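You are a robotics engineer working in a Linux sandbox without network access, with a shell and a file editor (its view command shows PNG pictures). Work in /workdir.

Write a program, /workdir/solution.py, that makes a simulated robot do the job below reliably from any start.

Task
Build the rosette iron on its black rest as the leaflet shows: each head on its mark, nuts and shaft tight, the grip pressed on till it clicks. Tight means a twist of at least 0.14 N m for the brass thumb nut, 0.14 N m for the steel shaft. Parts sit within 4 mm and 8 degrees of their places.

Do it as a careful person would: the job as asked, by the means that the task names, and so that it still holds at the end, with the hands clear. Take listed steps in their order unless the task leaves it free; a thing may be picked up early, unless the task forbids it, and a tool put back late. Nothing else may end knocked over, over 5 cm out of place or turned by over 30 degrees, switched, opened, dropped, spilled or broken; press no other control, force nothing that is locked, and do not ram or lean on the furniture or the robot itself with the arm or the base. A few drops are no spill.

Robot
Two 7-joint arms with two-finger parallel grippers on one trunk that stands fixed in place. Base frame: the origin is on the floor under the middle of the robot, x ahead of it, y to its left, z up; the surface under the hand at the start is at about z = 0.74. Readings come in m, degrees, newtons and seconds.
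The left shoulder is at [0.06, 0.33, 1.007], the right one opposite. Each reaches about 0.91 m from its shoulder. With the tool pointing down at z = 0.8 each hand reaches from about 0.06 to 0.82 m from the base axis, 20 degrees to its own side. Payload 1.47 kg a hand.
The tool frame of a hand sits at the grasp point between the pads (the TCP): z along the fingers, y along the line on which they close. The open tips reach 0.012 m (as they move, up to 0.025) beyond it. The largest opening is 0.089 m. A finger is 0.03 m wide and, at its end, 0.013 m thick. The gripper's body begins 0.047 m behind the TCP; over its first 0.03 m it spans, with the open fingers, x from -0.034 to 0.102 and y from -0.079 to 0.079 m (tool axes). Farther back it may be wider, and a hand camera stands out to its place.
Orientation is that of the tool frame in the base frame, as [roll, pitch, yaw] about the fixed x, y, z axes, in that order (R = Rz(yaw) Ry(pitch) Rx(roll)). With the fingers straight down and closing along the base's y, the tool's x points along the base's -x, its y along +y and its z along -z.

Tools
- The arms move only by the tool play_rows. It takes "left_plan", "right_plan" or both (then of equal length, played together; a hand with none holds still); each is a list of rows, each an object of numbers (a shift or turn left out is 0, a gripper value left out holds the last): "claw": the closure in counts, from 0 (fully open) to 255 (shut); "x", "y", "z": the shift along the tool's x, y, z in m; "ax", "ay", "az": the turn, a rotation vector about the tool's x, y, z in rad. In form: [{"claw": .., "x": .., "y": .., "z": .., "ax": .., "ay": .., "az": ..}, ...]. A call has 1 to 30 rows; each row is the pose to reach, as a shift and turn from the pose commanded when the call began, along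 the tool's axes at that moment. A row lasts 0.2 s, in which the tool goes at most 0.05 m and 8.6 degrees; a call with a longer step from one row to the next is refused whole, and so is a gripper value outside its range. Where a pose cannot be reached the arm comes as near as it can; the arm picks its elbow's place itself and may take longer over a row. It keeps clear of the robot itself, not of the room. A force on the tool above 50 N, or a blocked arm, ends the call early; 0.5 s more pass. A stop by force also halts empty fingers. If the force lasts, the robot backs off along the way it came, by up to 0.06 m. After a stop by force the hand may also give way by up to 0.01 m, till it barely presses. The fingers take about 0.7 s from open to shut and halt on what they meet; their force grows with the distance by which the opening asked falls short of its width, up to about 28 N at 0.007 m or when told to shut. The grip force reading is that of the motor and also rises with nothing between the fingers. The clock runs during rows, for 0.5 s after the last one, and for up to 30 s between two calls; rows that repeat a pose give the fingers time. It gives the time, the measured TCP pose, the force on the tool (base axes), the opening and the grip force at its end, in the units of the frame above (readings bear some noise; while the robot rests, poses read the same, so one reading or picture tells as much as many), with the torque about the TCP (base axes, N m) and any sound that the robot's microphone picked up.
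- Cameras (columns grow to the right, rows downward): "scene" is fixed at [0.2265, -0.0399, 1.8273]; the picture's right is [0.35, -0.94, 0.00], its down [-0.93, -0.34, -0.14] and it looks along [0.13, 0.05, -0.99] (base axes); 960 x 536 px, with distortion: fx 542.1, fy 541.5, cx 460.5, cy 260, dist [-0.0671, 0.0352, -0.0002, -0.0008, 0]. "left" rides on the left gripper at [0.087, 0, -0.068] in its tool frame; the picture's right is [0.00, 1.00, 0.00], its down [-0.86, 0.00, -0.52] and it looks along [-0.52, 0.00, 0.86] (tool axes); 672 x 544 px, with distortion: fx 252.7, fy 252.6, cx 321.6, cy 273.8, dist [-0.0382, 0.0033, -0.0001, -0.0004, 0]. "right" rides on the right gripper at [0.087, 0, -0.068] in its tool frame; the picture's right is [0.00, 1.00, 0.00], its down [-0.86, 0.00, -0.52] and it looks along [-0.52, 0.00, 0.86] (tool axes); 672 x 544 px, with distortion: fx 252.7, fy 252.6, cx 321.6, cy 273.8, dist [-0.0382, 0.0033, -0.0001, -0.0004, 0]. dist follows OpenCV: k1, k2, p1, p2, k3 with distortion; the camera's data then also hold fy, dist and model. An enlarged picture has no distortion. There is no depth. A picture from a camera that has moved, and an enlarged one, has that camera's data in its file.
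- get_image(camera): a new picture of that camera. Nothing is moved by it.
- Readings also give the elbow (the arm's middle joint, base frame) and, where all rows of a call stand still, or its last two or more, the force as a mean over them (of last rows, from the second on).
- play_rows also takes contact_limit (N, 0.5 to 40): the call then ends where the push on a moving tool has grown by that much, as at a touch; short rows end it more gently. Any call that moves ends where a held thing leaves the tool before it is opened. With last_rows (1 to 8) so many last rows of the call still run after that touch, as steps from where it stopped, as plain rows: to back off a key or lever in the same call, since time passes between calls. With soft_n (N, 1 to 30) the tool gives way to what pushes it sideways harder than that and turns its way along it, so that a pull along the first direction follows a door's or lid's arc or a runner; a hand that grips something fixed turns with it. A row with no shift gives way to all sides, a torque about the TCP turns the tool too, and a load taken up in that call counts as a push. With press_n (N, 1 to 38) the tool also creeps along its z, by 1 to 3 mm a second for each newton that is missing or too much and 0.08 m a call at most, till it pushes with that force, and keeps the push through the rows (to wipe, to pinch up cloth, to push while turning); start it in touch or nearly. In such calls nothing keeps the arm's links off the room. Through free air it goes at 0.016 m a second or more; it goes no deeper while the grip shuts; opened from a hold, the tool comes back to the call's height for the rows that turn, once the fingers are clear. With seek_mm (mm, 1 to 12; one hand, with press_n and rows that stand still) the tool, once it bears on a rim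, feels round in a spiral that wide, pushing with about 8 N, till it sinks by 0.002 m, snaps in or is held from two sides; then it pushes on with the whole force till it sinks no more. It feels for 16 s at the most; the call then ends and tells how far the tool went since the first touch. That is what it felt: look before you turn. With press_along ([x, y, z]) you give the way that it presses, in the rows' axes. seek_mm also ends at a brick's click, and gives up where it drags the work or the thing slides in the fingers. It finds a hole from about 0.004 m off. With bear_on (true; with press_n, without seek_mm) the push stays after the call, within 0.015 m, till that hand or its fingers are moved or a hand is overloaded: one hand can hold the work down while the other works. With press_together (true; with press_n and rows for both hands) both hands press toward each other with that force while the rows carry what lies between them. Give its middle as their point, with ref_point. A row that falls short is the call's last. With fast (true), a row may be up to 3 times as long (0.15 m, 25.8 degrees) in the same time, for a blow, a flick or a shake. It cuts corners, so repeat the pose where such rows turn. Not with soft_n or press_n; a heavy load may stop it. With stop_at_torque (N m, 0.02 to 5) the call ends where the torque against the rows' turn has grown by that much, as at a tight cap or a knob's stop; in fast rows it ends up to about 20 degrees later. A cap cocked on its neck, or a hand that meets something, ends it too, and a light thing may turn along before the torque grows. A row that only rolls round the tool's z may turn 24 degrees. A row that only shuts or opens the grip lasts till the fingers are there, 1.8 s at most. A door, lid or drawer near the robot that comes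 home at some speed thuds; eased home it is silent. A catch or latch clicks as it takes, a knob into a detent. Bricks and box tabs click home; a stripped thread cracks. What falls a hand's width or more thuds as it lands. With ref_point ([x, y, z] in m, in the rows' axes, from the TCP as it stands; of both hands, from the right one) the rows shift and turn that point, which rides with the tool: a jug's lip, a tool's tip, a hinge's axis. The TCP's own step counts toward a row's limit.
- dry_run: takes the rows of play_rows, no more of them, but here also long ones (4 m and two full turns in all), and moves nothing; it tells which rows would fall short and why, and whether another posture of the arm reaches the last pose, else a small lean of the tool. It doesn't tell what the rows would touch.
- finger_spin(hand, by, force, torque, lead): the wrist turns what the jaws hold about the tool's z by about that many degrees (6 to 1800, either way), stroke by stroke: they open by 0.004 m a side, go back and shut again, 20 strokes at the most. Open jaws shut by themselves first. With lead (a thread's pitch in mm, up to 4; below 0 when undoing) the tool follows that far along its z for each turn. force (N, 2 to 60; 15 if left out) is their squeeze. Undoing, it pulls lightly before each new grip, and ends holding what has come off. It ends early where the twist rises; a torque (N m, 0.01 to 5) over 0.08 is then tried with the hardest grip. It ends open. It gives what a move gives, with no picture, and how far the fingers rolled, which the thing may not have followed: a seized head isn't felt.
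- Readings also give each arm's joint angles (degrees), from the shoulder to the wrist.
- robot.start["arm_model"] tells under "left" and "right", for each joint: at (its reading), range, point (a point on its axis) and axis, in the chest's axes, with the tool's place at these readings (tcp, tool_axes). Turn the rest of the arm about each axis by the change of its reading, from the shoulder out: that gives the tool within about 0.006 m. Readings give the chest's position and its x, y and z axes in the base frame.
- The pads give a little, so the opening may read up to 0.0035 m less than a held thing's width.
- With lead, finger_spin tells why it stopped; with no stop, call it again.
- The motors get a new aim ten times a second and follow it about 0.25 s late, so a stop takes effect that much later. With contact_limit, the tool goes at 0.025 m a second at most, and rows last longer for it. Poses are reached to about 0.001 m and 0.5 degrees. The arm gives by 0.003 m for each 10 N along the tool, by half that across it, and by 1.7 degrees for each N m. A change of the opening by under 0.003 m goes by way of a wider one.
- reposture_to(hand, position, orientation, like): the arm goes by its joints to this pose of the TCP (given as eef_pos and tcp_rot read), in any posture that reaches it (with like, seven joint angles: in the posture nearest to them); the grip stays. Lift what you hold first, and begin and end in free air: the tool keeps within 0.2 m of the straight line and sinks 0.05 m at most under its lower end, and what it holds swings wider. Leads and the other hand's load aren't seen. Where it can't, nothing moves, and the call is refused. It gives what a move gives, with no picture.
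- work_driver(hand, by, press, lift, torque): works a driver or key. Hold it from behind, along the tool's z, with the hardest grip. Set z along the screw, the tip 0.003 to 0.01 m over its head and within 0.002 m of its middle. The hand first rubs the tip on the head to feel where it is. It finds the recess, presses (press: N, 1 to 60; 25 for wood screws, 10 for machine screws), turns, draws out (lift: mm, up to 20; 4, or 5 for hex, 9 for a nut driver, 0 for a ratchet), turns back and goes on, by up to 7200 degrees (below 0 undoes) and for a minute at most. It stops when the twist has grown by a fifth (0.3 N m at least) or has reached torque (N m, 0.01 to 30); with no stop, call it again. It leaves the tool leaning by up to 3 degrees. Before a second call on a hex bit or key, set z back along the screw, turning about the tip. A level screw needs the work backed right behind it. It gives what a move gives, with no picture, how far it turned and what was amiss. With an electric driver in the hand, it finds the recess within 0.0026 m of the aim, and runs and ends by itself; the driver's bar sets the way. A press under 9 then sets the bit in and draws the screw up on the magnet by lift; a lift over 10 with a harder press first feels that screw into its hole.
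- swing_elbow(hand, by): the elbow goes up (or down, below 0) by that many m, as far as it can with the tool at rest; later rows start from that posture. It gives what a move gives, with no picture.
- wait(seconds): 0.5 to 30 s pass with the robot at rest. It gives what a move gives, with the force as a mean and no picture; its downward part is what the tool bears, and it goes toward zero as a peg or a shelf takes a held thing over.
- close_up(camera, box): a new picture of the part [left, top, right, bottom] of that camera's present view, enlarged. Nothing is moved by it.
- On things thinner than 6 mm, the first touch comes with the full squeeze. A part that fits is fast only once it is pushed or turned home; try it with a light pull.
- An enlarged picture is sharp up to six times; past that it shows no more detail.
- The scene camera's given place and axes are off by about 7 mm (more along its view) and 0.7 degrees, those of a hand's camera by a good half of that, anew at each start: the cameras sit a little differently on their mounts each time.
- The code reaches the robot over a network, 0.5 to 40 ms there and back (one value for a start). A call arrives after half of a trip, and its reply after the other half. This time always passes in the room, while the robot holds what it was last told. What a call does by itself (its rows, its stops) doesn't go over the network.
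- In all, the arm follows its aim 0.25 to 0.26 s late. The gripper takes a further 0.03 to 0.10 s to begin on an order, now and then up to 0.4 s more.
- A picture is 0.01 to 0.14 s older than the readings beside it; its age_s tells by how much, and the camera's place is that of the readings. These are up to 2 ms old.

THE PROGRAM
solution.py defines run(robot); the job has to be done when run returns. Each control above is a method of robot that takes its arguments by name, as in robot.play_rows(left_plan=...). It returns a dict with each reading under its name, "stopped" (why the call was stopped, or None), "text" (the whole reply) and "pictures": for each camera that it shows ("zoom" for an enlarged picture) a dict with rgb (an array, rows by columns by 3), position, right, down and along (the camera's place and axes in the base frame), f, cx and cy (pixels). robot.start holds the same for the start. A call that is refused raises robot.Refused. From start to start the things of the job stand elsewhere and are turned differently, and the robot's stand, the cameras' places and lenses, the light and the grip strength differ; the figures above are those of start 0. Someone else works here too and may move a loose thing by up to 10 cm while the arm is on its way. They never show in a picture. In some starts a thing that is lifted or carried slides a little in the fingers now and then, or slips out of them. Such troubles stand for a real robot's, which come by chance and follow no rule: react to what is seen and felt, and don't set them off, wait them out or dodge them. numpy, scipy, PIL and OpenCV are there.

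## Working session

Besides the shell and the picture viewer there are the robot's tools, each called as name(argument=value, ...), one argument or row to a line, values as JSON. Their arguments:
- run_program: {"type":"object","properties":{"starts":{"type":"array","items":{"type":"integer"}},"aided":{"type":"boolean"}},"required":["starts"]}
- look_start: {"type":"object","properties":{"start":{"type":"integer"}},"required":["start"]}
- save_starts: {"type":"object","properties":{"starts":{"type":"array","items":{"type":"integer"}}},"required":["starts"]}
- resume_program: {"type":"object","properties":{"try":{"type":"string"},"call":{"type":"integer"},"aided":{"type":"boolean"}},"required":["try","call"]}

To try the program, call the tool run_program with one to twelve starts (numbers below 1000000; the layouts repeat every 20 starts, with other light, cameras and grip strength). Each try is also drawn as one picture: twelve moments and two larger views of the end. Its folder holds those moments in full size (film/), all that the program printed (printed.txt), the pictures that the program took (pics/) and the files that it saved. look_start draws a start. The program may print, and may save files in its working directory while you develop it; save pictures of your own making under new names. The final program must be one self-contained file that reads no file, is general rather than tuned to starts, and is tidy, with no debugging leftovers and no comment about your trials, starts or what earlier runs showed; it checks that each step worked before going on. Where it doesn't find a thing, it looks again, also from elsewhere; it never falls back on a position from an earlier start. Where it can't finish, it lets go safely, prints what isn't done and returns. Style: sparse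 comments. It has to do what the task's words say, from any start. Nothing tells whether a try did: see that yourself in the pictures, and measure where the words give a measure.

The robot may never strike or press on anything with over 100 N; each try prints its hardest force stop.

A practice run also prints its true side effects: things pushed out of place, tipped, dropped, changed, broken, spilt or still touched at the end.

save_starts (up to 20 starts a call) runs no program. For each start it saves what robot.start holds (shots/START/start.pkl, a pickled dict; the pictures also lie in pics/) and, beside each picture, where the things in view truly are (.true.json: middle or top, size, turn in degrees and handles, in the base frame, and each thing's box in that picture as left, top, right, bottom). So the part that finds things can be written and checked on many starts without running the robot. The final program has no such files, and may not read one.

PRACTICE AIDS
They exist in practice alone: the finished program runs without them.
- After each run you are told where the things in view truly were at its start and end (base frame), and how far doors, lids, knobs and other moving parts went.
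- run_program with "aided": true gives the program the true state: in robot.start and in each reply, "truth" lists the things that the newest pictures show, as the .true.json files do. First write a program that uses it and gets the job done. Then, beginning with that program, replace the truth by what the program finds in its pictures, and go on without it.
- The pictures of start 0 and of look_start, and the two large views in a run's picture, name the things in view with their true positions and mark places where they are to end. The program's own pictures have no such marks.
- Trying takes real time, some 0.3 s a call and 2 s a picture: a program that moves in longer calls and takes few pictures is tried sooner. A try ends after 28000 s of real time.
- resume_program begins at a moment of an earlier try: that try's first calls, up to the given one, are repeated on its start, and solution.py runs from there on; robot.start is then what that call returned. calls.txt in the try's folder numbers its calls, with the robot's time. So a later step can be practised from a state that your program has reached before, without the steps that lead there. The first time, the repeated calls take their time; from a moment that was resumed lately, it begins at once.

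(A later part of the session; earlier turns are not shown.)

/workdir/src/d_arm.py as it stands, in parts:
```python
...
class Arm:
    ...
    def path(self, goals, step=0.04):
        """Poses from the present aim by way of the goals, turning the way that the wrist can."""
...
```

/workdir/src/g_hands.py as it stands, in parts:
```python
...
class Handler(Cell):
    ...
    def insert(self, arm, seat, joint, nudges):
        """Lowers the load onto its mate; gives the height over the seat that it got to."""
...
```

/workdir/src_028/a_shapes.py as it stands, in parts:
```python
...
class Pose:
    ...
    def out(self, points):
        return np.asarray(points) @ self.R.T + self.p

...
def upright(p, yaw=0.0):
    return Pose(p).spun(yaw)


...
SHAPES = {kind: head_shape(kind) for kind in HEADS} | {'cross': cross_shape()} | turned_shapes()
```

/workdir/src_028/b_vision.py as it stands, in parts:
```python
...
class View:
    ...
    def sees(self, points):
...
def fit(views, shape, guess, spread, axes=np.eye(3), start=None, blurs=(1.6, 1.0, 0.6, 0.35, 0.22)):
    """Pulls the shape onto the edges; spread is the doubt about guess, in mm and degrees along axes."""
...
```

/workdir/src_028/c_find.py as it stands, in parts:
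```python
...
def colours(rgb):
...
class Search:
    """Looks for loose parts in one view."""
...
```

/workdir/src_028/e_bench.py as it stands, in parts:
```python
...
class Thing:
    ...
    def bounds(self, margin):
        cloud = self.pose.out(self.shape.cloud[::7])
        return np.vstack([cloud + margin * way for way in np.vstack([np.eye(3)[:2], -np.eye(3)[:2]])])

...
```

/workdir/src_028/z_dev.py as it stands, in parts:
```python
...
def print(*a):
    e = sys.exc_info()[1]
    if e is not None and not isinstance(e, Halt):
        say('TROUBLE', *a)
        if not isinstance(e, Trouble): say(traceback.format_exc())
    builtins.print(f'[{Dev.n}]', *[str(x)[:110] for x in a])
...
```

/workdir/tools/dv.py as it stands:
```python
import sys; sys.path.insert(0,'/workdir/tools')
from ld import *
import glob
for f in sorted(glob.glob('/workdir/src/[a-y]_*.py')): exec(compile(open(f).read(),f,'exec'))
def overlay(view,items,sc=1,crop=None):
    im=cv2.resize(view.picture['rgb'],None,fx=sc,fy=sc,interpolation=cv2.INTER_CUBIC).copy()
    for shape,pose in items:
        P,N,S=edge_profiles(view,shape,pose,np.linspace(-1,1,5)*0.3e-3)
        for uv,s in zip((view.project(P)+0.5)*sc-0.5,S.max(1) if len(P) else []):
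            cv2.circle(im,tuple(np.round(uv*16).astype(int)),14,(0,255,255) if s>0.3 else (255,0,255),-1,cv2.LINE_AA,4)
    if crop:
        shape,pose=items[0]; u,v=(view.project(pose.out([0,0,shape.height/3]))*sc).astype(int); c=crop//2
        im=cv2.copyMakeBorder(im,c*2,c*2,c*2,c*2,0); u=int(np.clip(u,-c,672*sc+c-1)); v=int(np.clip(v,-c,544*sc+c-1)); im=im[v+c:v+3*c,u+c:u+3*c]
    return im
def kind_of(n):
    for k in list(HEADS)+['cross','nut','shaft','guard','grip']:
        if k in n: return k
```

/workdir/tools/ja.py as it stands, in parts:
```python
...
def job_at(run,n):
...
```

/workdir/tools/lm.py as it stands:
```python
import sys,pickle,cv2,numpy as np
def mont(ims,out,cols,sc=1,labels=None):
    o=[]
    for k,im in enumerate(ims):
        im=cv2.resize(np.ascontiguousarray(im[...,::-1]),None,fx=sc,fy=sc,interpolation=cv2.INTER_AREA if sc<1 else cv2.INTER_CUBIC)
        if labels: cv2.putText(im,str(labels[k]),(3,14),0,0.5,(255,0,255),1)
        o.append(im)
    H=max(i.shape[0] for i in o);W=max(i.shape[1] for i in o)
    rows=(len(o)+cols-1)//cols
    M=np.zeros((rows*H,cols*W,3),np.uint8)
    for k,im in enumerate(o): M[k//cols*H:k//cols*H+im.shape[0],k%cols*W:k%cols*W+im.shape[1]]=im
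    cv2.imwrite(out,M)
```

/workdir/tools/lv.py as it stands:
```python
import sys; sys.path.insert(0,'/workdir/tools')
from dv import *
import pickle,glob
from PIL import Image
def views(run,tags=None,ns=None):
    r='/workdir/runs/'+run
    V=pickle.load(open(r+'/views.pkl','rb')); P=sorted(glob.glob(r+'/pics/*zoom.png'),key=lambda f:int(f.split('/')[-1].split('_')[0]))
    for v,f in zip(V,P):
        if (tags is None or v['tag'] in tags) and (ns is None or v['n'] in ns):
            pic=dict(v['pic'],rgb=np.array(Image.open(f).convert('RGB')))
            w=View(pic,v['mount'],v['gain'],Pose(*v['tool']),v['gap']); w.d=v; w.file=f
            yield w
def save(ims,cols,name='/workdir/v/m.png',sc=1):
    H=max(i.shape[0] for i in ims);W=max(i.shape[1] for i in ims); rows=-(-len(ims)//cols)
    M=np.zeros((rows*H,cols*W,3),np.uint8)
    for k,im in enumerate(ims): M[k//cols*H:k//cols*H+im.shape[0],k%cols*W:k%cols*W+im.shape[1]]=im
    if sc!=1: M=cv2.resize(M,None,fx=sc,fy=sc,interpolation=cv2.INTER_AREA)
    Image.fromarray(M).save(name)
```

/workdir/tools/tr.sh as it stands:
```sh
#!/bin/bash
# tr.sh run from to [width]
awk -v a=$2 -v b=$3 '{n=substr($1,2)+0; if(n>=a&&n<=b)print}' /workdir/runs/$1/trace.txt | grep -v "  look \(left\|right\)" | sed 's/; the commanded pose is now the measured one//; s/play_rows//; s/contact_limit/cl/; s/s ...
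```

View /workdir/v/m.png

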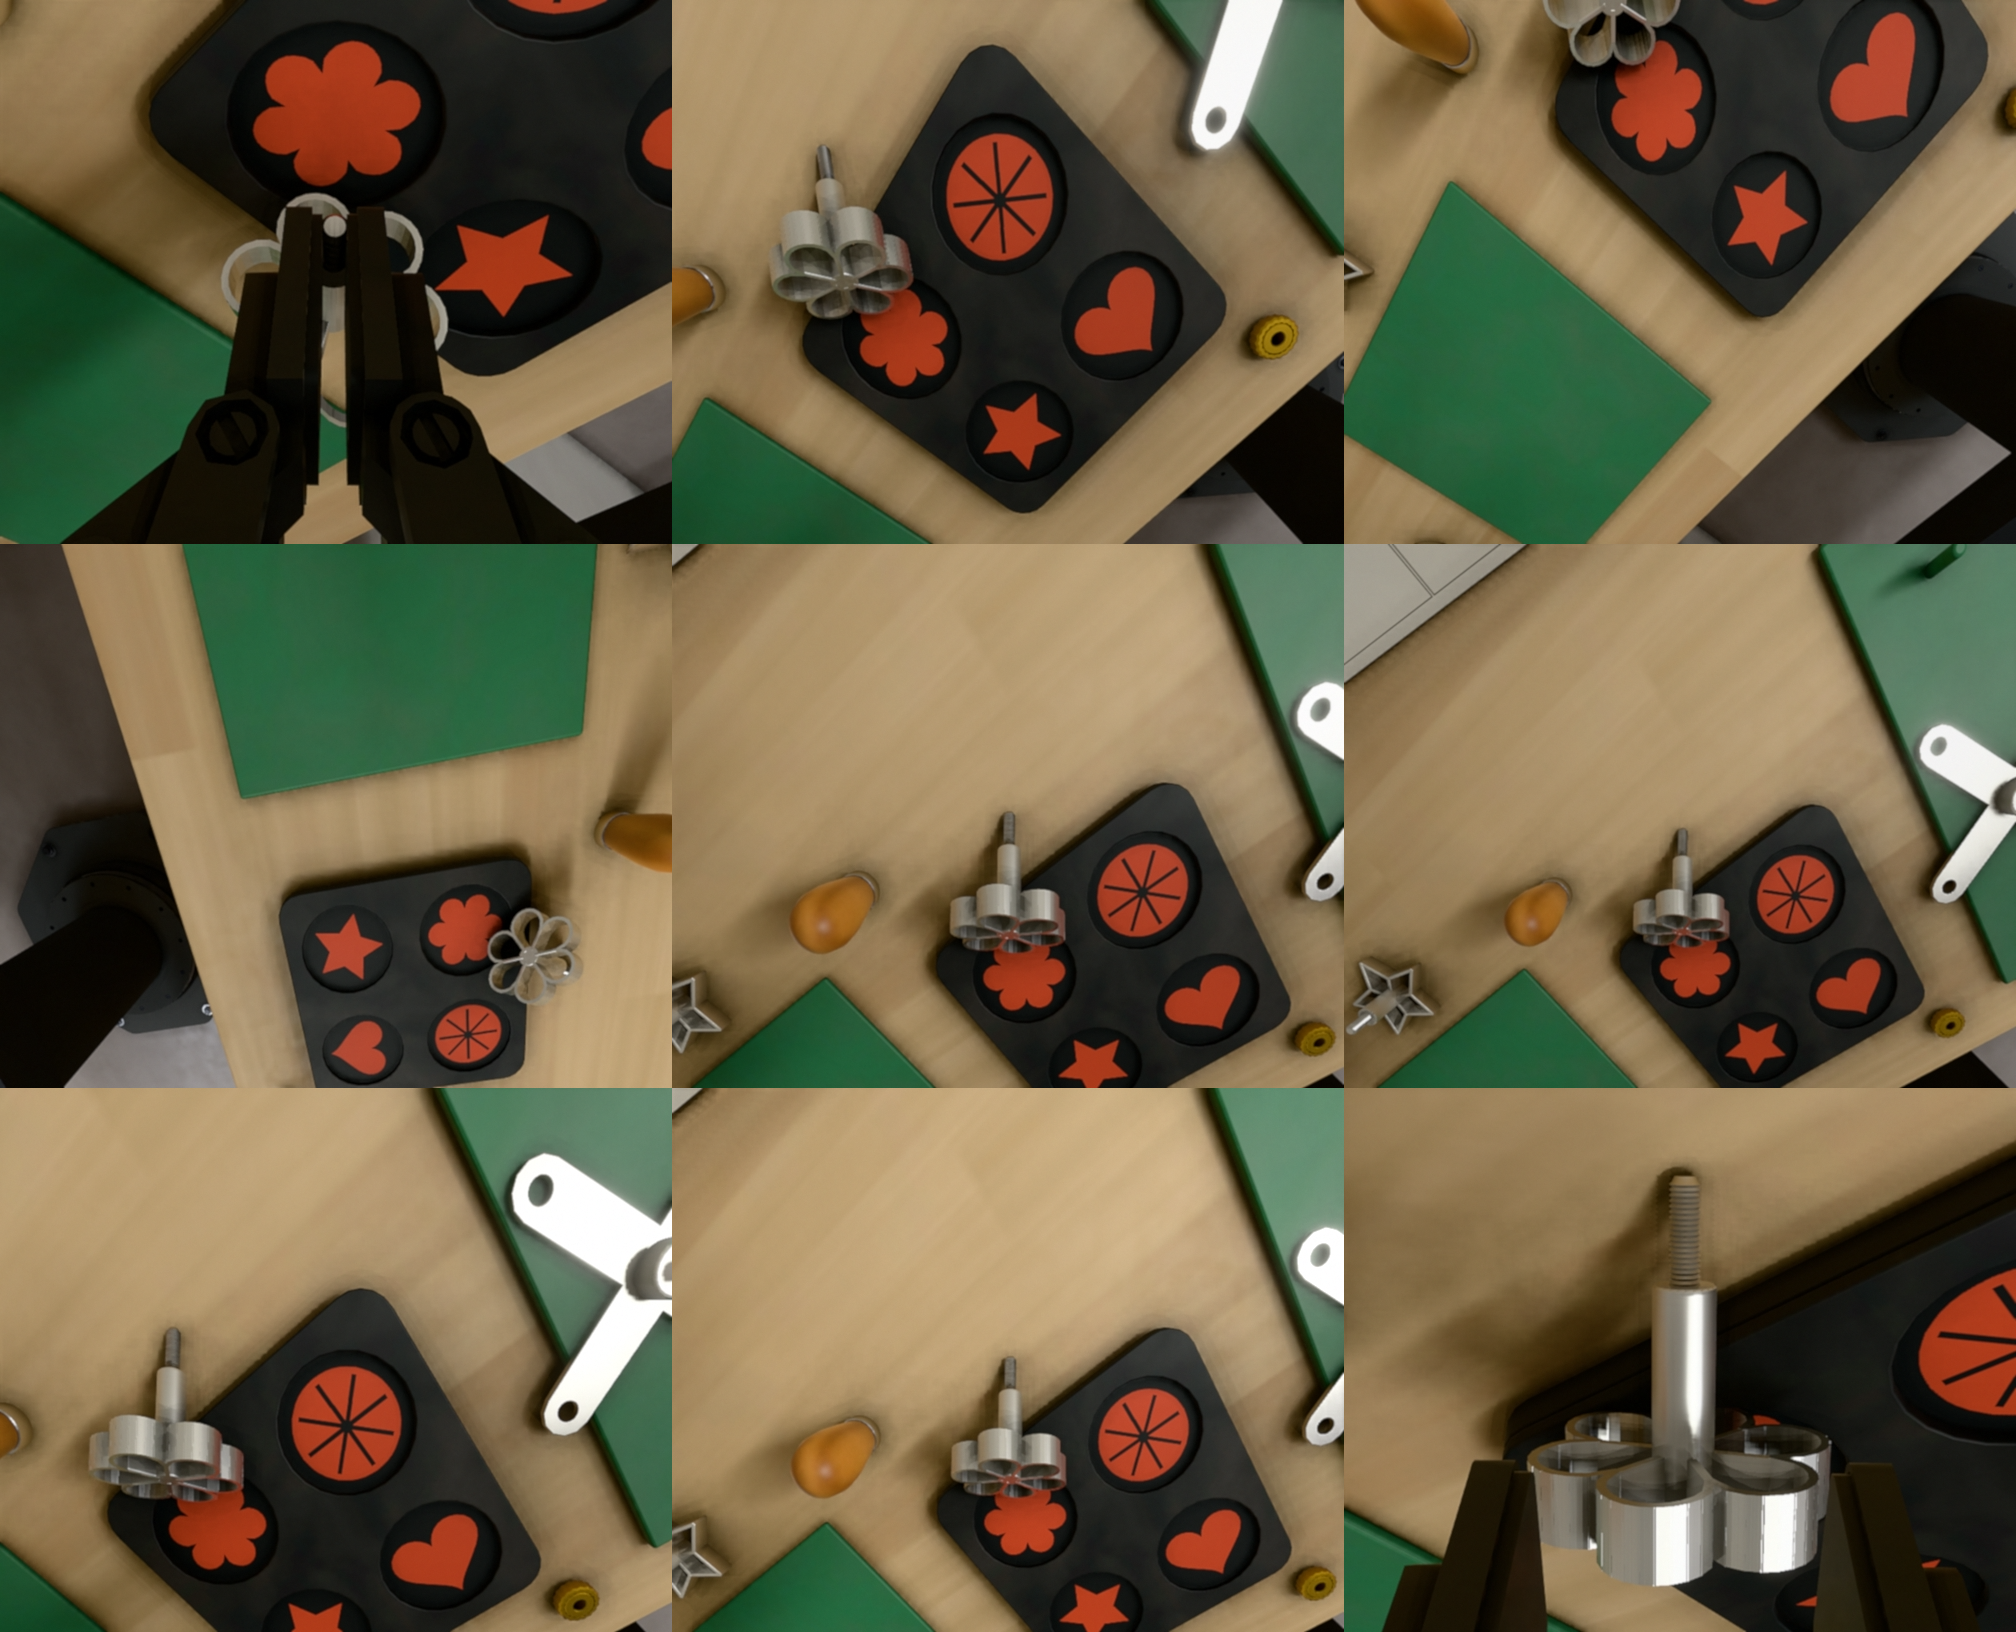

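```bash
cd /workdir && tools/tr.sh 029_start81 651 664 250; tools/tr.sh 029_start81 752 764 200 | grep -v "stock None"; cat > /tmp/b.py <<'E'
import sys; sys.path.insert(0,'/workdir/tools')
from ja import *
ims=[]
sh=SHAPES['shaft']; g=upright([0.628,0.294,0.740])
for w in views('029_start81',None,range(664,860)):
    if w.sees(Thing('shaft',g).bounds(0)).mean()>0.9:
        p,s=fit([w],sh,g,(3,3,1,1,1,1)); 
        print(w.d['n'],w.d['hand'],w.d['tag'],round(s/0.32,2),np.round(w.eye.p-g.p,2))
        if len(ims)<6: ims.append(overlay(w,[(sh,p)],2,500))
save(ims,3)
E
timeout 100 python3 /tmp/b.py; sed -n 1,237p src/a_shapes.py | sed -n 90,237p
```

```text
[651 1610] l 1 [548.3 322.5 775.1] [179.9, 27.0, -30.8] F [0.5, -0.2, -0.5] Mz 0.0 gap 0.0124 q [12, 38, -8, 97, -7, 71, -22] 
[651 1610] picked left shaft [-37.9 0.4 37.3] yaw -0.6 tilt 108.1 lean 27
[652 1617] l 18 [618.7 312.5 839.2] [179.9, -67.9, -63.8] F [0.0, -0.3, -1.0] Mz -0.02 gap 0.0124 q [-29, 32, 12, 115, 79, 63, -143] 
[653 1617] prior [-37.9 0.4 37.3] yaw -0.6 tilt 108.1
[653 1617] hold shaft [-39. 0.4 39.5] yaw -1.3 tilt 108.0 score 1.59 
[654 1623] l 29 {'cl': 3} [618.9 313.4 790.2] [-180.0, -67.9, -63.9] F [-0.1, 0.2, -0.4] Mz 0.0 gap 0.0124 q [-29, 39, 11, 113, 80, 62, -148] stop 28 : TOUCH got
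[655 1624] l 1 [618.9 313.4 790.2] [-180.0, -67.9, -63.8] F [0.0, 0.0, 0.1] Mz 0.04 gap 0.0249 q [-29, 39, 12, 113, 80, 62, -148] 
[656 1627] l 12 [542.6 441.2 858.5] [177.4, -69.1, -63.6] F [0.5, 0.9, 0.3] Mz -0.05 gap 0.0249 q [-42, 30, 4, 114, 65, 80, -143] the left wrist leant on something, up to 52 N | hardest press of base, trunk or arm so far: 50 N | stop 10 : the arm was
[656 1627] TROUBLE the shaft on the cross: the left arm did not get through: stop 10 : the arm was blocked (hand on something outside)
[657 1628] r 6 [ 381.3 -364.6 1161.7] [-179.9, -0.2, -0.1] F [1.0, 1.0, -1.1] Mz -0.03 gap 0.025 q [-18, -27, 8, 110, 4, 96, -10] the left wrist leant on something, up to 10 N | hardest press of base, trunk or arm so far: 50 N
[658 1630] r 3 [ 381.3 -364.5 1161.4] [-179.9, -0.2, -0.1] F [-0.2, 0.8, -0.6] Mz 0.03 gap 0.025 q [-18, -27, 8, 110, 4, 96, -10] the left wrist leant on something, up to 6 N | hardest press of base, trunk or arm so far: 50 N
[659 1634] l 20 {'cl': 6} [542.9 441.2 937.2] [177.2, -69.1, -63.5] F [0.1, -0.1, 0.5] Mz 0.01 gap 0.0249 q [-42, 21, 3, 114, 64, 85, -135] the left wrist leant on something, up to 16 N | hardest press of base, trunk or arm so far: 50 N
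[660 1636] l 20 {'cl': 6} [536.4 437.1 940.5] [175.1, -69.8, -63.1] F [-0.5, 0.2, 0.1] Mz -0.03 gap 0.0249 q [-42, 21, 3, 114, 63, 87, -135] the left wrist leant on something, up to 58 N | hardest press of base, trunk or arm so far: 57 N | stop 6 : t
[661 1640] l 20 {'cl': 6} [493.7 431.2 997.7] [170.1, -70.6, -60.8] F [-0.6, -0.5, -1.1] Mz 0.02 gap 0.0249 q [-45, 12, 2, 117, 60, 95, -131] the left wrist leant on something, up to 49 N | hardest press of base, trunk or arm so far: 57 N
[662 1641] l 21 {'cl': 6} [ 492.7 431.2 1000.3] [169.8, -70.7, -60.4] F [-0.1, -0.4, 0.4] Mz 0.0 gap 0.0249 q [-44, 11, 2, 117, 60, 95, -130] the left wrist leant on something, up to 50 N | hardest press of base, trunk or arm so far: 57 N | stop 3 : 
[663 1645] l 14 [ 419.8 485.8 1038.9] [179.8, -0.1, -0.2] F [0.7, 0.4, -0.1] Mz -0.01 gap 0.0249 q [-41, -18, 15, 122, 5, 75, -28] the left wrist leant on something, up to 6 N | hardest press of base, trunk or arm so far: 57 N
[663 1645] STEP place shaft
[664 1648] r 14 [ 456.3 80. 1014.2] [-179.9, 0.0, -80.1] F [-0.7, -0.5, -0.4] Mz 0.0 gap 0.025 q [5, 27, 54, 85, -22, 79, 140] hardest press of base, trunk or arm so far: 57 N
[752 1962] l 3 [416.1 42.7 912.8] [-179.9, -0.2, 80.1] F [-0.4, 0.2, -0.8] Mz 0.0 gap 0.0249 q [-34, 5, 74, 124, -6, 54, 124] hardest press of base, trunk or arm so far: 57 N
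[753 1962] stock shaft 3 
[753 1962] LOST shaft truth [] known []
[754 1977] l reposture_to 0 [618.1 250.3 916.5] [-180.0, -0.2, 79.9] F [0.1, 1.0, 0.6] Mz 0.03 gap 0.0249 q [8, 20, 0, 99, 0, 61, 88] hardest press of base, trunk or arm so far: 57 N
[755 1978] l 3 [617.6 250.3 913. ] [-180.0, -0.2, 79.9] F [1.3, 0.2, 0.8] Mz 0.03 gap 0.0249 q [8, 20, 0, 99, 0, 60, 88] hardest press of base, trunk or arm so far: 57 N
[756 1978] stock shaft 0 shaft 0.628 0.294 t1 1.03
[756 1978] LOST shaft truth [] known [([0.628, 0.294, 0.788], 1, np.float64(1.03))]
[757 1980] l 4 [618.1 255.3 991.7] [180.0, 0.1, 75.0] F [0.1, -0.3, -0.8] Mz 0.05 gap 0.0249 q [7, 17, 0, 91, 0, 72, 83] hardest press of base, trunk or arm so far: 57 N
[759 1982] l 3 [ 619.1 266.2 1014.3] [180.0, 0.1, 75.0] F [0.7, 0.2, -0.4] Mz -0.01 gap 0.0249 q [7, 17, 0, 87, 0, 76, 81] hardest press of base, trunk or arm so far: 57 N
[760 1982] stock shaft 3 
[760 1982] LOST shaft truth [] known []
[761 1999] l 8 [749.8 219.5 900.6] [-180.0, -11.8, 54.8] F [-0.5, -0.2, 0.2] Mz 0.0 gap 0.0249 q [12, 48, 0, 60, -12, 68, 71] hardest press of base, trunk or arm so far: 57 N
[762 1999] stock shaft 0 
[762 1999] LOST shaft truth [] known []
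[763 2002] l 10 [704.4 100. 912.4] [180.0, -0.2, 15.0] F [0.0, -0.2, -0.5] Mz 0.02 gap 0.0249 q [14, 50, 11, 53, -9, 78, 38] hardest press of base, trunk or arm so far: 57 N
[764 2002] stock shaft 0 
[764 2002] LOST shaft truth [] known []
[764 2002] TROUBLE the shaft on the cross: the shaft is not where it was
[764 2002] STEP place shaft
742 left look_over 1.0 [ 0.04 -0.01  0.34]
756 left look_over 1.02 [0.01 0.04 0.24]
758 left look_over 0.86 [0.01 0.04 0.32]
760 left look_over 0.98 [0.01 0.05 0.34]

def upright(p, yaw=0.0):
    return Pose(p).spun(yaw)


def pointing_down(p, yaw, lean=0.0):
    """A tool pose; a lean above 0 swings the fingers toward the camera's side."""
    return Pose(p, turn(UP * yaw * DEG) @ np.diag([1.0, -1, -1]) @ turn([0, lean * DEG, 0]))


# ---------------------------------------------------------------- the parts, in mm

def circle(r, centre=(0, 0)):
    return polar(r, np.linspace(0, 2 * np.pi, 73)) + centre


def head_outline(kind):
    """Centre line of the rim, and the outer ends of the spokes."""
    a = np.linspace(0, 2 * np.pi, 361)
    if kind == 'flower':
        return polar(15.4 + 13.5 * np.abs(np.cos(3 * a)) ** 0.5, a), polar(17, np.arange(30, 360, 60) * DEG)
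    if kind == 'wheel':
        return circle(28.95), polar(28, np.arange(0, 360, 45) * DEG)
    if kind == 'star':
        corners = polar(np.resize([28.95, 14.5], 11), np.arange(11) * 36 * DEG)
        return corners, corners[1::2]
    length = 13 * np.cos(a) - 5 * np.cos(2 * a) - 2 * np.cos(3 * a) - np.cos(4 * a)
    return np.c_[1.67 * length - 1.1, 27.85 * np.sin(a) ** 3], np.array([[-6, 21], [-6, -21]])


def resample(line, step):
    line = np.asarray(line, float)
    run = np.r_[0, np.cumsum(np.linalg.norm(np.diff(line, axis=0), axis=1))]
    marks = np.linspace(0, run[-1], max(2, int(round(run[-1] / step)) + 1))
    ends = np.stack([np.interp(marks, run, column) for column in line.T], -1)
    return (ends[1:] + ends[:-1]) / 2, unit(np.diff(ends, axis=0))


class Shape:
    """A turned body (z, r) with sharp edges on level faces."""

    def __init__(self, profile, period=None, reach=None, sides=(0, 0), hollow=(0, 0)):
        self.profile, self.hollow = np.array(profile, float) * MM, np.array(hollow) * MM
        self.height = self.profile[-1, 0]
        self.reach = self.profile[:, 1].max() if reach is None else reach * MM
        self.period = period
        self.edges = np.zeros((0, 7))
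        spots, slopes = resample(self.profile, 2 * MM)
        keep = (slopes[:, 0] > 0.5) & (spots[:, 0] > sides[0] * MM) & (spots[:, 0] < sides[1] * MM)
        self.sides = np.c_[spots[keep], slopes[keep, 1] / slopes[keep, 0]]

    def edge(self, line, z, face=0, offset=0.0, step=1.5):
        """An edge; a bare steel face to the left of the line looks up (1) or down (-1)."""
        spots, along = resample(line, step)
        spots = spots + offset * np.c_[along[:, 1], -along[:, 0]]
        n = len(spots)
        rows = np.c_[spots * MM, np.full(n, z * MM), along, np.zeros(n), np.full(n, face)]
        self.edges = np.vstack([self.edges, rows])
        return self

    @cached_property
    def cloud(self):
        spots = np.vstack([resample(np.vstack([self.profile, [self.height, 0]]), 3 * MM)[0], self.profile])
        rings = [np.c_[circle(r)[::2], np.full(37, z)] for z, r in spots]
        return np.vstack(rings + [self.edges[:, :3]])

    def attitudes(self, tilts, step):
        """Orientations at these tilts, leaning every way and rolled about the shape's own axis."""
        return [turn(UP * way * DEG) @ turn([0, tilt * DEG, 0]) @ turn(UP * roll * DEG)
                for tilt in tilts for way in range(0, 360 if tilt % 180 else 1, step)
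                for roll in range(0, self.period or 1, step)]

    def inside(self, points):
        z, r = points[..., 2], np.hypot(points[..., 0], points[..., 1])
        solid = r < np.interp(z, *self.profile.T, left=0, right=0) - 0.25 * MM
        return solid & ((z > self.hollow[0]) | (r >= self.hollow[1]))

    def contour(self, eye):
        """Visible edge points from eye, the normals of their sight planes, and their faces."""
        sideways = 0 if self.period else 0.7 * np.hypot(eye[0], eye[1])
        edges = self.edges[self.edges[:, 6] * (eye[2] - self.edges[:, 2]) >= -sideways]
        points, faces = edges[:, :3], edges[:, 6]
        normals = unit(np.cross(edges[:, 3:6], eye - points))
        z, r, slope = self.sides.T
        cosine = (r + slope * (eye[2] - z)) / max(np.hypot(eye[0], eye[1]), 1e-6)
        ok = np.abs(cosine) < 0.98
        for sign in (-1, 1):
            angle = np.arctan2(eye[1], eye[0]) + sign * np.arccos(cosine[ok])
            points = np.vstack([points, np.c_[polar(r[ok], angle), z[ok]]])
            normals = np.vstack([normals, unit(np.c_[polar(1, angle), -slope[ok]])])
            faces = np.r_[faces, np.zeros(ok.sum())]
        steps = np.r_[1, 2, 3:70:3][:, None] * MM
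        seen = ~self.inside(points[:, None] + steps * unit(eye - points)[:, None]).any(1)
        if not self.period and abs(unit(eye)[2]) < 0.35:
            cells = np.round(points[seen] @ np.c_[unit(np.cross(eye, UP)), UP] / MM) @ [1, 1000]
            seen = np.nonzero(seen)[0][np.unique(cells, return_index=True)[1]]
        return points[seen], normals[seen], faces[seen]


def head_shape(kind):
    period = {'flower': 60, 'wheel': 45, 'star': 72, 'heart': 360}[kind]
    shape = Shape([(0, 6), (45.9, 6), (46, 3), (64.5, 3), (66, 1.8)], period, 30, (24, 46))
    rim, spokes = head_outline(kind)
    lines = [rim] + [np.array([7 * unit(end), end - unit(end)]) for end in spokes]
    for (z, face), line, way in product(((14, 1), (0, -1)), lines, (1, -1)):
        shape.edge(line[::way], z, face, offset=0.9, step=2)
    return shape.edge(circle(5.9), 46, 1, step=1).edge(circle(1.9), 66, step=0.6)


def cross_shape():
    shape = Shape([(0, 10), (17.9, 10), (18, 4), (28.5, 4), (30, 3)], 90, 67)
    end = polar(10.3, np.linspace(-90, 90, 7) * DEG) + [56.57, 0]
    for (z, face), angle in product(((4, 1), (0, -1)), (45, 135, 225, 315)):
        R = turn(UP * angle * DEG)[:2, :2]
        shape.edge(np.vstack([[12, -10.3], end, [12, 10.3]]) @ R.T, z, face, step=2.5)
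        shape.edge(circle(4.25, [56.57, 0])[::-1] @ R.T, z, face, step=1.2)
    return shape.edge(circle(9.8), 18)


def turned_shapes():
    nut = Shape([(0, 7.3), (0.7, 8), (2.3, 8), (2.4, 9.8), (3.2, 10.6), (11.2, 10.6), (12, 9.8)], sides=(1, 11))
    for r, z in ((3.75, 0), (7.2, 0), (8, 2.3), (10.6, 3.2), (10.6, 11.2), (9.8, 12), (7.2, 12), (3.75, 12)):
        nut.edge(circle(r), z, step=0.5 if r < 8 else 1)
    shaft = Shape([(0, 8.5), (1.9, 8.5), (2, 11.5), (14, 11.5), (14.1, 8.5), (15, 8.5), (15.1, 6.5), (55.5, 6.5),
                   (55.6, 3.8), (99, 3.8), (102, 2.3)], sides=(2.5, 99))
    for r, z, face, step in ((8.5, 0, -1, 1), (11.5, 2, -1, 1), (11.5, 13.8, 1, 1), (6.5, 55.5, 1, 0.8),
                             (2.3, 102, 1, 0.6)):
        shaft.edge(circle(r), z, face, step=step)
    guard = Shape([(0, 28), (8, 28), (10, 26)], sides=(0, 8), hollow=(8.2, 26.6))
    for r, z, face in ((4.45, 8, -1), (26.4, 0, -1), (28, 0, 0), (28, 8, 0), (26, 10, 0), (4.45, 10, 0)):
        guard.edge(circle(r), z, face, step=0.6 if r < 8 else 2)
    grip = Shape([(0, 10.4), (11.5, 10.4), (11.6, 9.5), (30, 11.7), (45, 13), (64.5, 13.5), (76, 11.5), (84, 5.5)],
                 sides=(1, 84))
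    for r, z in ((10.4, 0), (10.2, 11.5), (11.5, 76)):
        grip.edge(circle(r), z, step=1.2)
    return {'nut': nut, 'shaft': shaft, 'guard': guard, 'grip': grip}


def marks_shape():
    shape = Shape([(0, 0), (0.1, 0)], 360, 113)
    for kind, seat in SEATS.items():
        shape.edge(0.85 * head_outline(kind)[0] + seat.p[:2] / MM, 0)
    return shape


SEATS = {kind: Pose([x * MM, y * MM, 0]) for kind, (x, y) in zip(HEADS, ((40, 40), (40, -40), (-40, 40), (-40, -40)))}
MARKS = marks_shape()
SHAPES = {kind: head_shape(kind) for kind in HEADS} | {'cross': cross_shape()} | turned_shapes()
```

View /workdir/v/m.png

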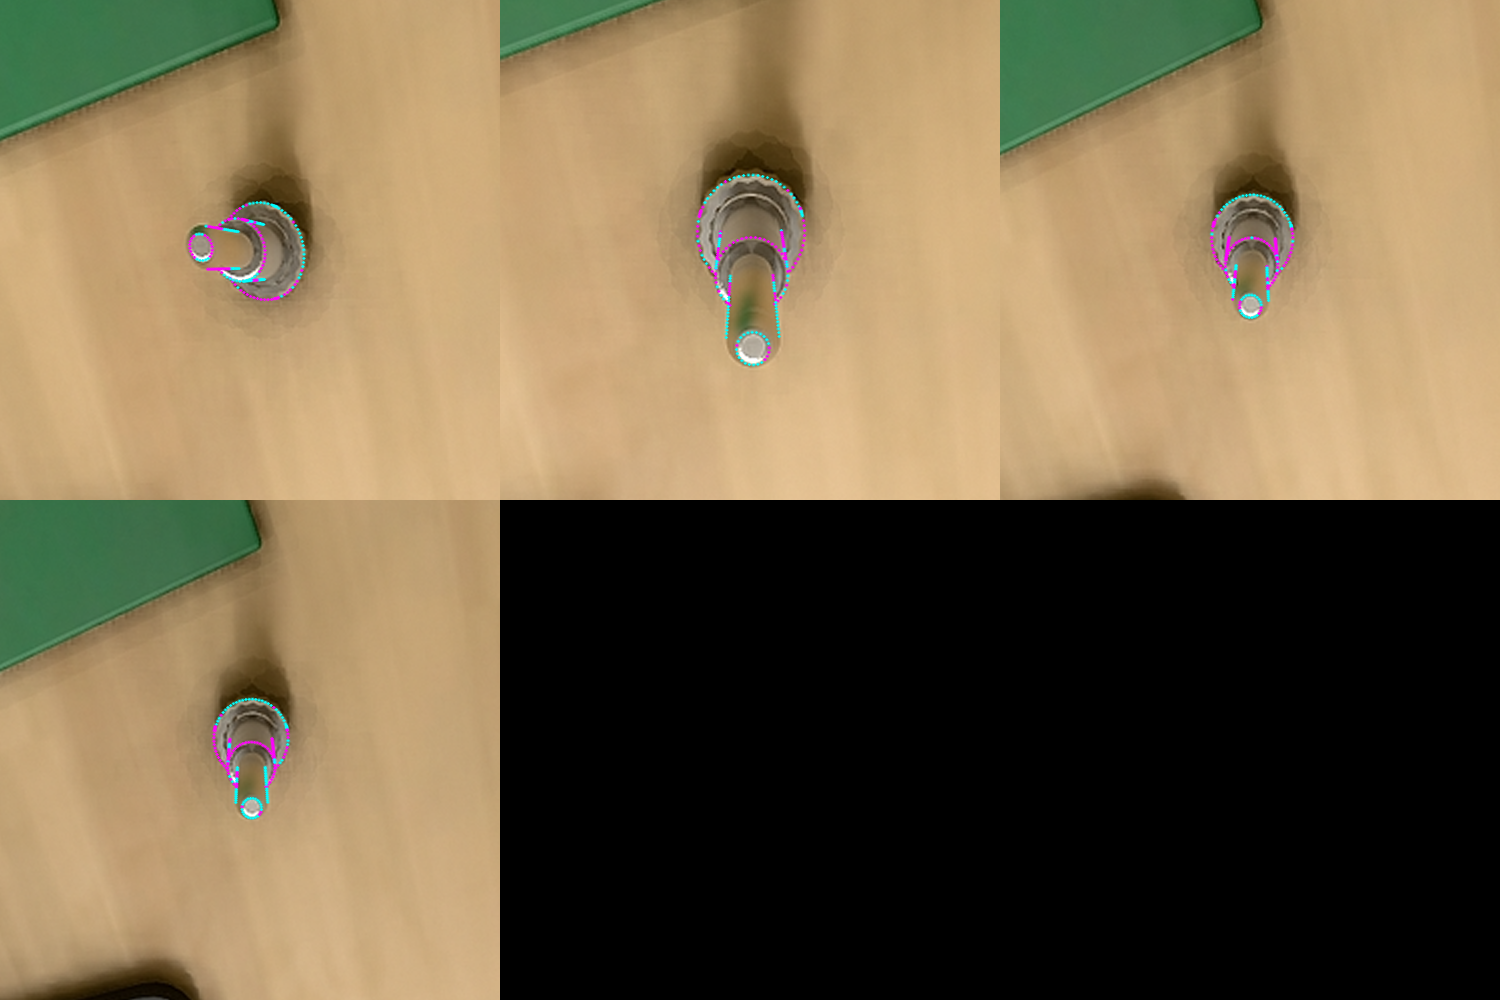

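```bash
cd /workdir && ls tools exp; cat > /tmp/b.py <<'E'
import sys,os; sys.path.insert(0,'/workdir/tools')
from lv import *
np.set_printoptions(precision=2,suppress=True,linewidth=200)
seen=set()
for run in sorted(os.listdir('/workdir/runs'))[::-1]:
    s=run.split('start')[1]
    if s in seen or int(run[:3])<12 or not os.path.exists(f'/workdir/runs/{run}/views.pkl'): continue
    seen.add(s); out={'left':[],'right':[]}
    try:
        for k,w in enumerate(views(run,['look_over'])):
            if k>=8: break
            rgb=w.picture['rgb'][::4,::4].astype(float); r,g,b=rgb.transpose(2,0,1)
            woodish=(r>60)&(g>0.68*r)&(b<0.9*g)&(b>0.48*g)&(g<=r+2)
            out[w.d['hand']].append((np.median(r[woodish]),(r[woodish]>248).mean()))
    except Exception as e: print(run,e); continue
    print(run,*[f"{h} med {np.array(v)[:,0].astype(int)} clip {np.array(v)[:,1]}" for h,v in out.items() if v])
E
timeout 300 python3 /tmp/b.py
```

```text
exp:
base.py
curve.py
drops.py
e1.py
e2.py
e3.py
e4.py
e5.py
e6.py
e7.py
e8.py
jam.py
lift.py
onrest.py
shaft.py
slip.py
x1.py
x2.py

tools:
build.sh
cal0.py
dv.py
ev.sh
ja.py
ld.py
lm.py
lv.py
meas.py
mont.py
nutset.py
ortho0.py
scr.py
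slips.py
sub.py
t_cal.py
t_col.py
t_det.py
t_det2.py
t_det3.py
t_hold.py
t_meas.py
t_peg.py
t_plan.py
t_rest.py
t_rest2.py
t_rest3.py
t_right.py
tr.sh
029_start92 left med [206 181 186 198] clip [0. 0. 0. 0.] right med [254 254 255 255] clip [0.65 0.66 0.77 0.75]
029_start91 left med [137 138 121 120] clip [0. 0. 0. 0.] right med [141 142 159 182] clip [0. 0. 0. 0.]
029_start90 left med [155 155 162 166] clip [0. 0. 0. 0.] right med [158 143 168 180] clip [0. 0. 0. 0.]
029_start89 left med [151 173 162 156] clip [0. 0. 0. 0.] right med [158 163 178 209] clip [0. 0. 0. 0.]
029_start88 left med [186 204 177 201] clip [0. 0. 0. 0.] right med [202 208 228 226] clip [0.   0.01 0.07 0.36]
029_start87 left med [152 151 143 140] clip [0. 0. 0. 0.] right med [186 164 187 195] clip [0. 0. 0. 0.]
029_start86 left med [156 147 145 148] clip [0. 0. 0. 0.] right med [165 167 171 205] clip [0. 0. 0. 0.]
029_start85 left med [185 196 191 183] clip [0. 0. 0. 0.] right med [175 182 194 217] clip [0. 0. 0. 0.]
029_start84 left med [196 179 195 188] clip [0. 0. 0. 0.] right med [191 184 205 211] clip [0. 0. 0. 0.]
029_start83 left med [194 216 205 227] clip [0. 0. 0. 0.] right med [211 222 248 241] clip [0.   0.   0.45 0.37]
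029_start82 left med [175 201 184 177] clip [0. 0. 0. 0.] right med [211 211 228 217] clip [0.02 0.   0.12 0.34]
029_start81 left med [189 184 176 196] clip [0. 0. 0. 0.] right med [160 172 194 229] clip [0.   0.   0.   0.01]
028_start80 left med [155 174 162 167] clip [0. 0. 0. 0.] right med [165 174 188 210] clip [0. 0. 0. 0.]
028_start77 left med [160 173 148 172] clip [0. 0. 0. 0.] right med [171 180 202 220] clip [0. 0. 0. 0.]
028_start74 left med [171 176 174 180] clip [0. 0. 0. 0.] right med [215 215 240 246] clip [0.   0.02 0.29 0.36]
028_start64 left med [152 151 136 150] clip [0. 0. 0. 0.] right med [207 189 201 219] clip [0.01 0.   0.   0.02]
028_start63 left med [172 181 160 160] clip [0. 0. 0. 0.] right med [196 184 211 222] clip [0.   0.   0.02 0.02]
028_start43 left med [210 207 203 211] clip [0.25 0.   0.   0.  ] right med [205 200 206 236] clip [0.   0.   0.   0.01]
028_start26 left med [190 175 177 202] clip [0. 0. 0. 0.] right med [198 205 237 243] clip [0.   0.   0.25 0.1 ]
028_start22 left med [164 162 154 149] clip [0. 0. 0. 0.] right med [207 191 187 205] clip [0. 0. 0. 0.]
027_start79 left med [171 171 183 165] clip [0. 0. 0. 0.] right med [183 179 214 232] clip [0.   0.   0.   0.04]
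027_start78 left med [145 140 135 145] clip [0. 0. 0. 0.] right med [160 154 176 183] clip [0. 0. 0. 0.]
027_start73 left med [153 176 164 157] clip [0. 0. 0. 0.] right med [179 188 195 232] clip [0.   0.   0.02 0.24]
027_start59 left med [164 163 168 163] clip [0. 0. 0. 0.] right med [171 181 193 219] clip [0.   0.01 0.   0.02]
026_start72 left med [158 160 144 147] clip [0. 0. 0. 0.] right med [177 172 199 203] clip [0. 0. 0. 0.]
024_start70 left med [168 173 157 160] clip [0. 0. 0. 0.] right med [176 192 187 207] clip [0. 0. 0. 0.]
024_start69 left med [202 206 196 205] clip [0. 0. 0. 0.] right med [215 200 204 225] clip [0.01 0.   0.   0.  ]
024_start68 left med [173 180 171 179] clip [0. 0. 0. 0.] right med [209 224 247 231] clip [0.   0.03 0.43 0.03]
022_start76 left med [201 202 216 224] clip [0. 0. 0. 0.] right med [231 210 249 255] clip [0.08 0.   0.52 0.75]
022_start75 left med [182 181 156 161] clip [0. 0. 0. 0.] right med [200 201 184 219] clip [0. 0. 0. 0.]
022_start71 left med [159 184 161 190] clip [0. 0. 0. 0.] right med [217 205 219 226] clip [0.1  0.   0.01 0.35]
021_start67 left med [186 198 190 195] clip [0. 0. 0. 0.] right med [195 210 209 231] clip [0.   0.01 0.   0.  ]
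021_start66 left med [193 193 182 175] clip [0. 0. 0. 0.] right med [203 199 237 235] clip [0.   0.   0.28 0.29]
020_start65
020_start62
020_start61
019_start48
019_start47
019_start46
019_start25
018_start40
018_start33
017_start29
014_start58
014_start54
014_start53
014_start50
014_start44
014_start41
013_start39
013_start34
013_start23
013_start21
```

```bash
cd /workdir && cat tools/t_det3.py; cat > /tmp/b.py <<'E'
import sys,os; sys.path.insert(0,'/workdir/tools')
from ja import *
np.set_printoptions(precision=2,suppress=True,linewidth=200)
j=job_at('029_start92',60)
ims=[]
for w in views('029_start92',['look_over'],[30,38,40,343]):
    rgb=cv2.GaussianBlur(w.picture['rgb'],(0,0),0.7).reshape(-1,3).astype(float); r,g,b=rgb.T
    woodish=(r>150)&(g>0.68*r)&(b<0.99*g)&(b>0.48*g)&(g<=r+2)&(r-b>8)
    print(w.d['n'])
    for lo in range(110,250,15):
        m=woodish&(b>=lo)&(b<lo+15)
        if m.sum()>300: print('  ',np.median(rgb[m],0),m.sum())
    c=colours(w.rgb); S=Search(w,j.bench)
    im=np.zeros_like(w.picture['rgb']); im[c['wood']]=(150,100,50); im[c['green']]=(0,150,0); im[c['white']]=(255,255,255); im[c['brass']]=(255,255,0); im[c['orange']]=(255,0,0); im[c['blue']]=(0,0,255)
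    ims+=[w.picture['rgb'],im]
save(ims,4,sc=0.75)
E
timeout 300 python3 /tmp/b.py
```

```text
import sys; sys.path.insert(0,'/workdir/tools')
from lv import *
O=sum((pickle.load(open(f'/tmp/det{p}.pkl','rb')) for p in (0,1)),[]); ims=[]
for k in PARTS:
    h=sorted(o[2] for o in O if o[:2]==(k,'hit'))
    if h: print(k,'hits',len(h),'low',h[:4],'median',h[len(h)//2],'| miss',sum(o[:2]==(k,'miss') for o in O),'| false',sorted(o[2] for o in O if o[:2]==(k,'false'))[::-1][:10],sum(o[:2]==(k,'false') for o in O))
for o in O:
    if o[1]!='hit':
        u=np.clip(o[5],0,[671,543]).astype(int); im=np.pad(np.array(Image.open(o[6]).convert('RGB')),((70,70),(70,70),(0,0)))[u[1]:u[1]+140,u[0]:u[0]+140].copy()
        cv2.putText(im,f'{o[0]} {o[1]} {o[2]}',(2,12),0,0.42,(255,0,255),1); cv2.putText(im,f'{o[3][1:3]}_{o[3][9:]} {o[4]}',(2,134),0,0.42,(255,0,255),1); ims.append((o[0],o[1],im))
ims.sort(key=lambda x:x[:2]); print(len(ims))
if ims: save([i[2] for i in ims[::max(1,-(-len(ims)//80))]],10)
30
   [197. 165. 120.] 4911
   [188. 167. 129.] 8444
   [240. 202. 148.] 6479
   [254. 225. 163.] 16180
   [255. 243. 178.] 45916
   [255. 254. 190.] 32115
   [255. 255. 205.] 6945
   [246. 235. 222.] 2389
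   [255. 251. 238.] 3705
   [255. 255. 245.] 458
38
   [199. 166. 118.] 3189
   [229. 190. 135.] 16098
   [245. 204. 146.] 30727
   [255. 223. 164.] 64352
   [255. 234. 176.] 47993
   [255. 247. 191.] 35817
   [255. 255. 204.] 19571
   [254. 254. 217.] 651
   [255. 254. 240.] 757
40
   [199. 166. 119.] 1653
   [174. 163. 132.] 2720
   [184. 172. 147.] 10689
   [197. 185. 160.] 7345
   [254. 237. 179.] 9128
   [255. 253. 191.] 14311
   [255. 255. 209.] 22852
   [255. 255. 221.] 41610
   [255. 255. 236.] 12398
   [255. 255. 245.] 1294
343
   [198. 166. 117.] 1425
   [212. 181. 134.] 2761
   [231. 198. 148.] 6150
   [253. 217. 164.] 11674
   [255. 236. 179.] 26755
   [255. 253. 193.] 67815
   [255. 255. 204.] 34450
   [255. 255. 221.] 17165
   [255. 251. 238.] 7327
   [255. 255. 245.] 1314
```

View /workdir/v/m.png

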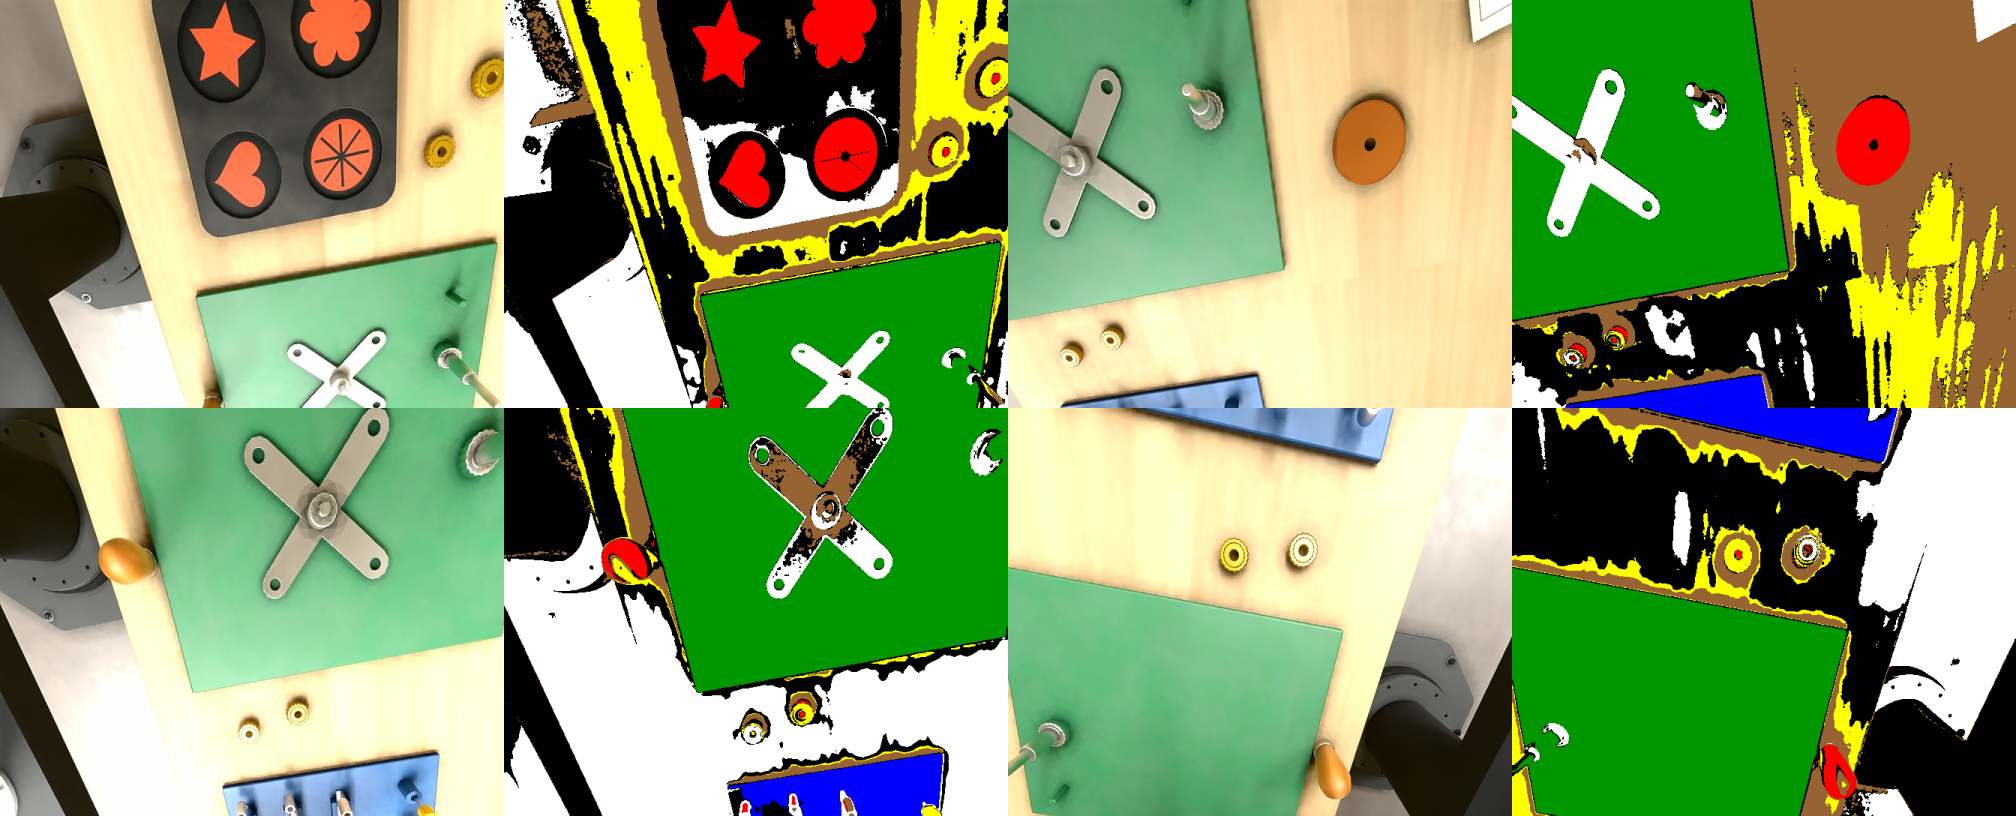

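```bash
cd /workdir && cat tools/t_det2.py; cat tools/ld.py; ls shots/12/pics; ls runs/029_start92 runs/029_start92/film | head -30
```

```text
import sys; sys.path.insert(0,'/workdir/tools')
from ja import *
import os
cv2.setNumThreads(1)
part=int(sys.argv[1]); kinds=sys.argv[2].split(',') if sys.argv[2]!='all' else list(PARTS); pat=sys.argv[3] if len(sys.argv)>3 else '01[478]'
runs=[os.path.basename(r) for r in sorted(glob.glob(f'/workdir/runs/{pat}_*')) if os.path.exists(r+'/views.pkl')][part::2]
out=[]
for run in runs:
    V=pickle.load(open(f'/workdir/runs/{run}/views.pkl','rb')); rest=Pose(*[v for v in V if v['rest']][-1]['rest'])
    for w in list(views(run,['look_over'],[v['n'] for v in V if v['tag']=='look_over'][:16])):
        c=Cell.__new__(Cell); c.bench=Bench(rest); c.take_stock(w); L=c.bench.loose
        for k in kinds:
            c.bench.loose=[t for t in L if t.kind==k]
            T=[t for t in w.d['truth'] if kind_of(t['name'])==k]
            for t in c.bench.loose:
                d=min([np.linalg.norm(t.middle[:2]-x['centre'][:2]) for x in T],default=1)
                out.append((k,'hit' if d<0.012 else 'false',round(float(t.score),2),run,w.d['n'],w.project(t.middle),w.file))
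            for x in T:
                th=Thing(k,Pose(np.array(x['centre'])-UP*SHAPES[k].height/2))
                if w.sees(th.bounds(8*MM)).all() and not c.bench.on_rest(th.middle) and x['centre'][2]<0.802 and not any(np.linalg.norm(t.middle[:2]-x['centre'][:2])<0.012 for t in c.bench.loose):
                    out.append((k,'miss',x['tilt'],run,w.d['n'],w.project(th.middle),w.file))
pickle.dump(out,open(f'/tmp/det{part}.pkl','wb'))
import sys,pickle,cv2,numpy as np
sys.path.insert(0,'/workdir/tools')
from lm import mont
np.set_printoptions(precision=3,suppress=True,linewidth=200)
def load(run):
    L=pickle.load(open(f'/workdir/runs/{run}/log.pkl','rb'))
    for l in L:
        if l['pic']['rgb'].ndim<3: l['pic']['rgb']=cv2.imdecode(l['pic']['rgb'],1)
    return L
import json
def truth0(n):
    T={}
    for c in ('scene','left','right'):
        j=json.load(open(f'/workdir/shots/{n%20}/pics/000_{c}.true.json'))
        j=j if isinstance(j,list) else [v for v in j.values() if isinstance(v,list)][0]
        for t in j: T[t['name'] if 'nut' not in t['name'] else 'nut%.2f%.2f'%tuple(t['centre'][:2])]=t
    return T
000_left.json
000_left.png
000_left.true.json
000_right.json
000_right.png
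000_right.true.json
000_scene.json
000_scene.png
000_scene.true.json
runs/029_start92:
calls.txt
film
film.png
pics
printed.txt
solution.py
trace.txt
views.pkl

runs/029_start92/film:
00_0s.png
01_39s.png
02_67s.png
03_104s.png
04_148s.png
05_211s.png
06_266s.png
07_377s.png
08_524s.png
09_688s.png
10_767s.png
11_877s.png
```

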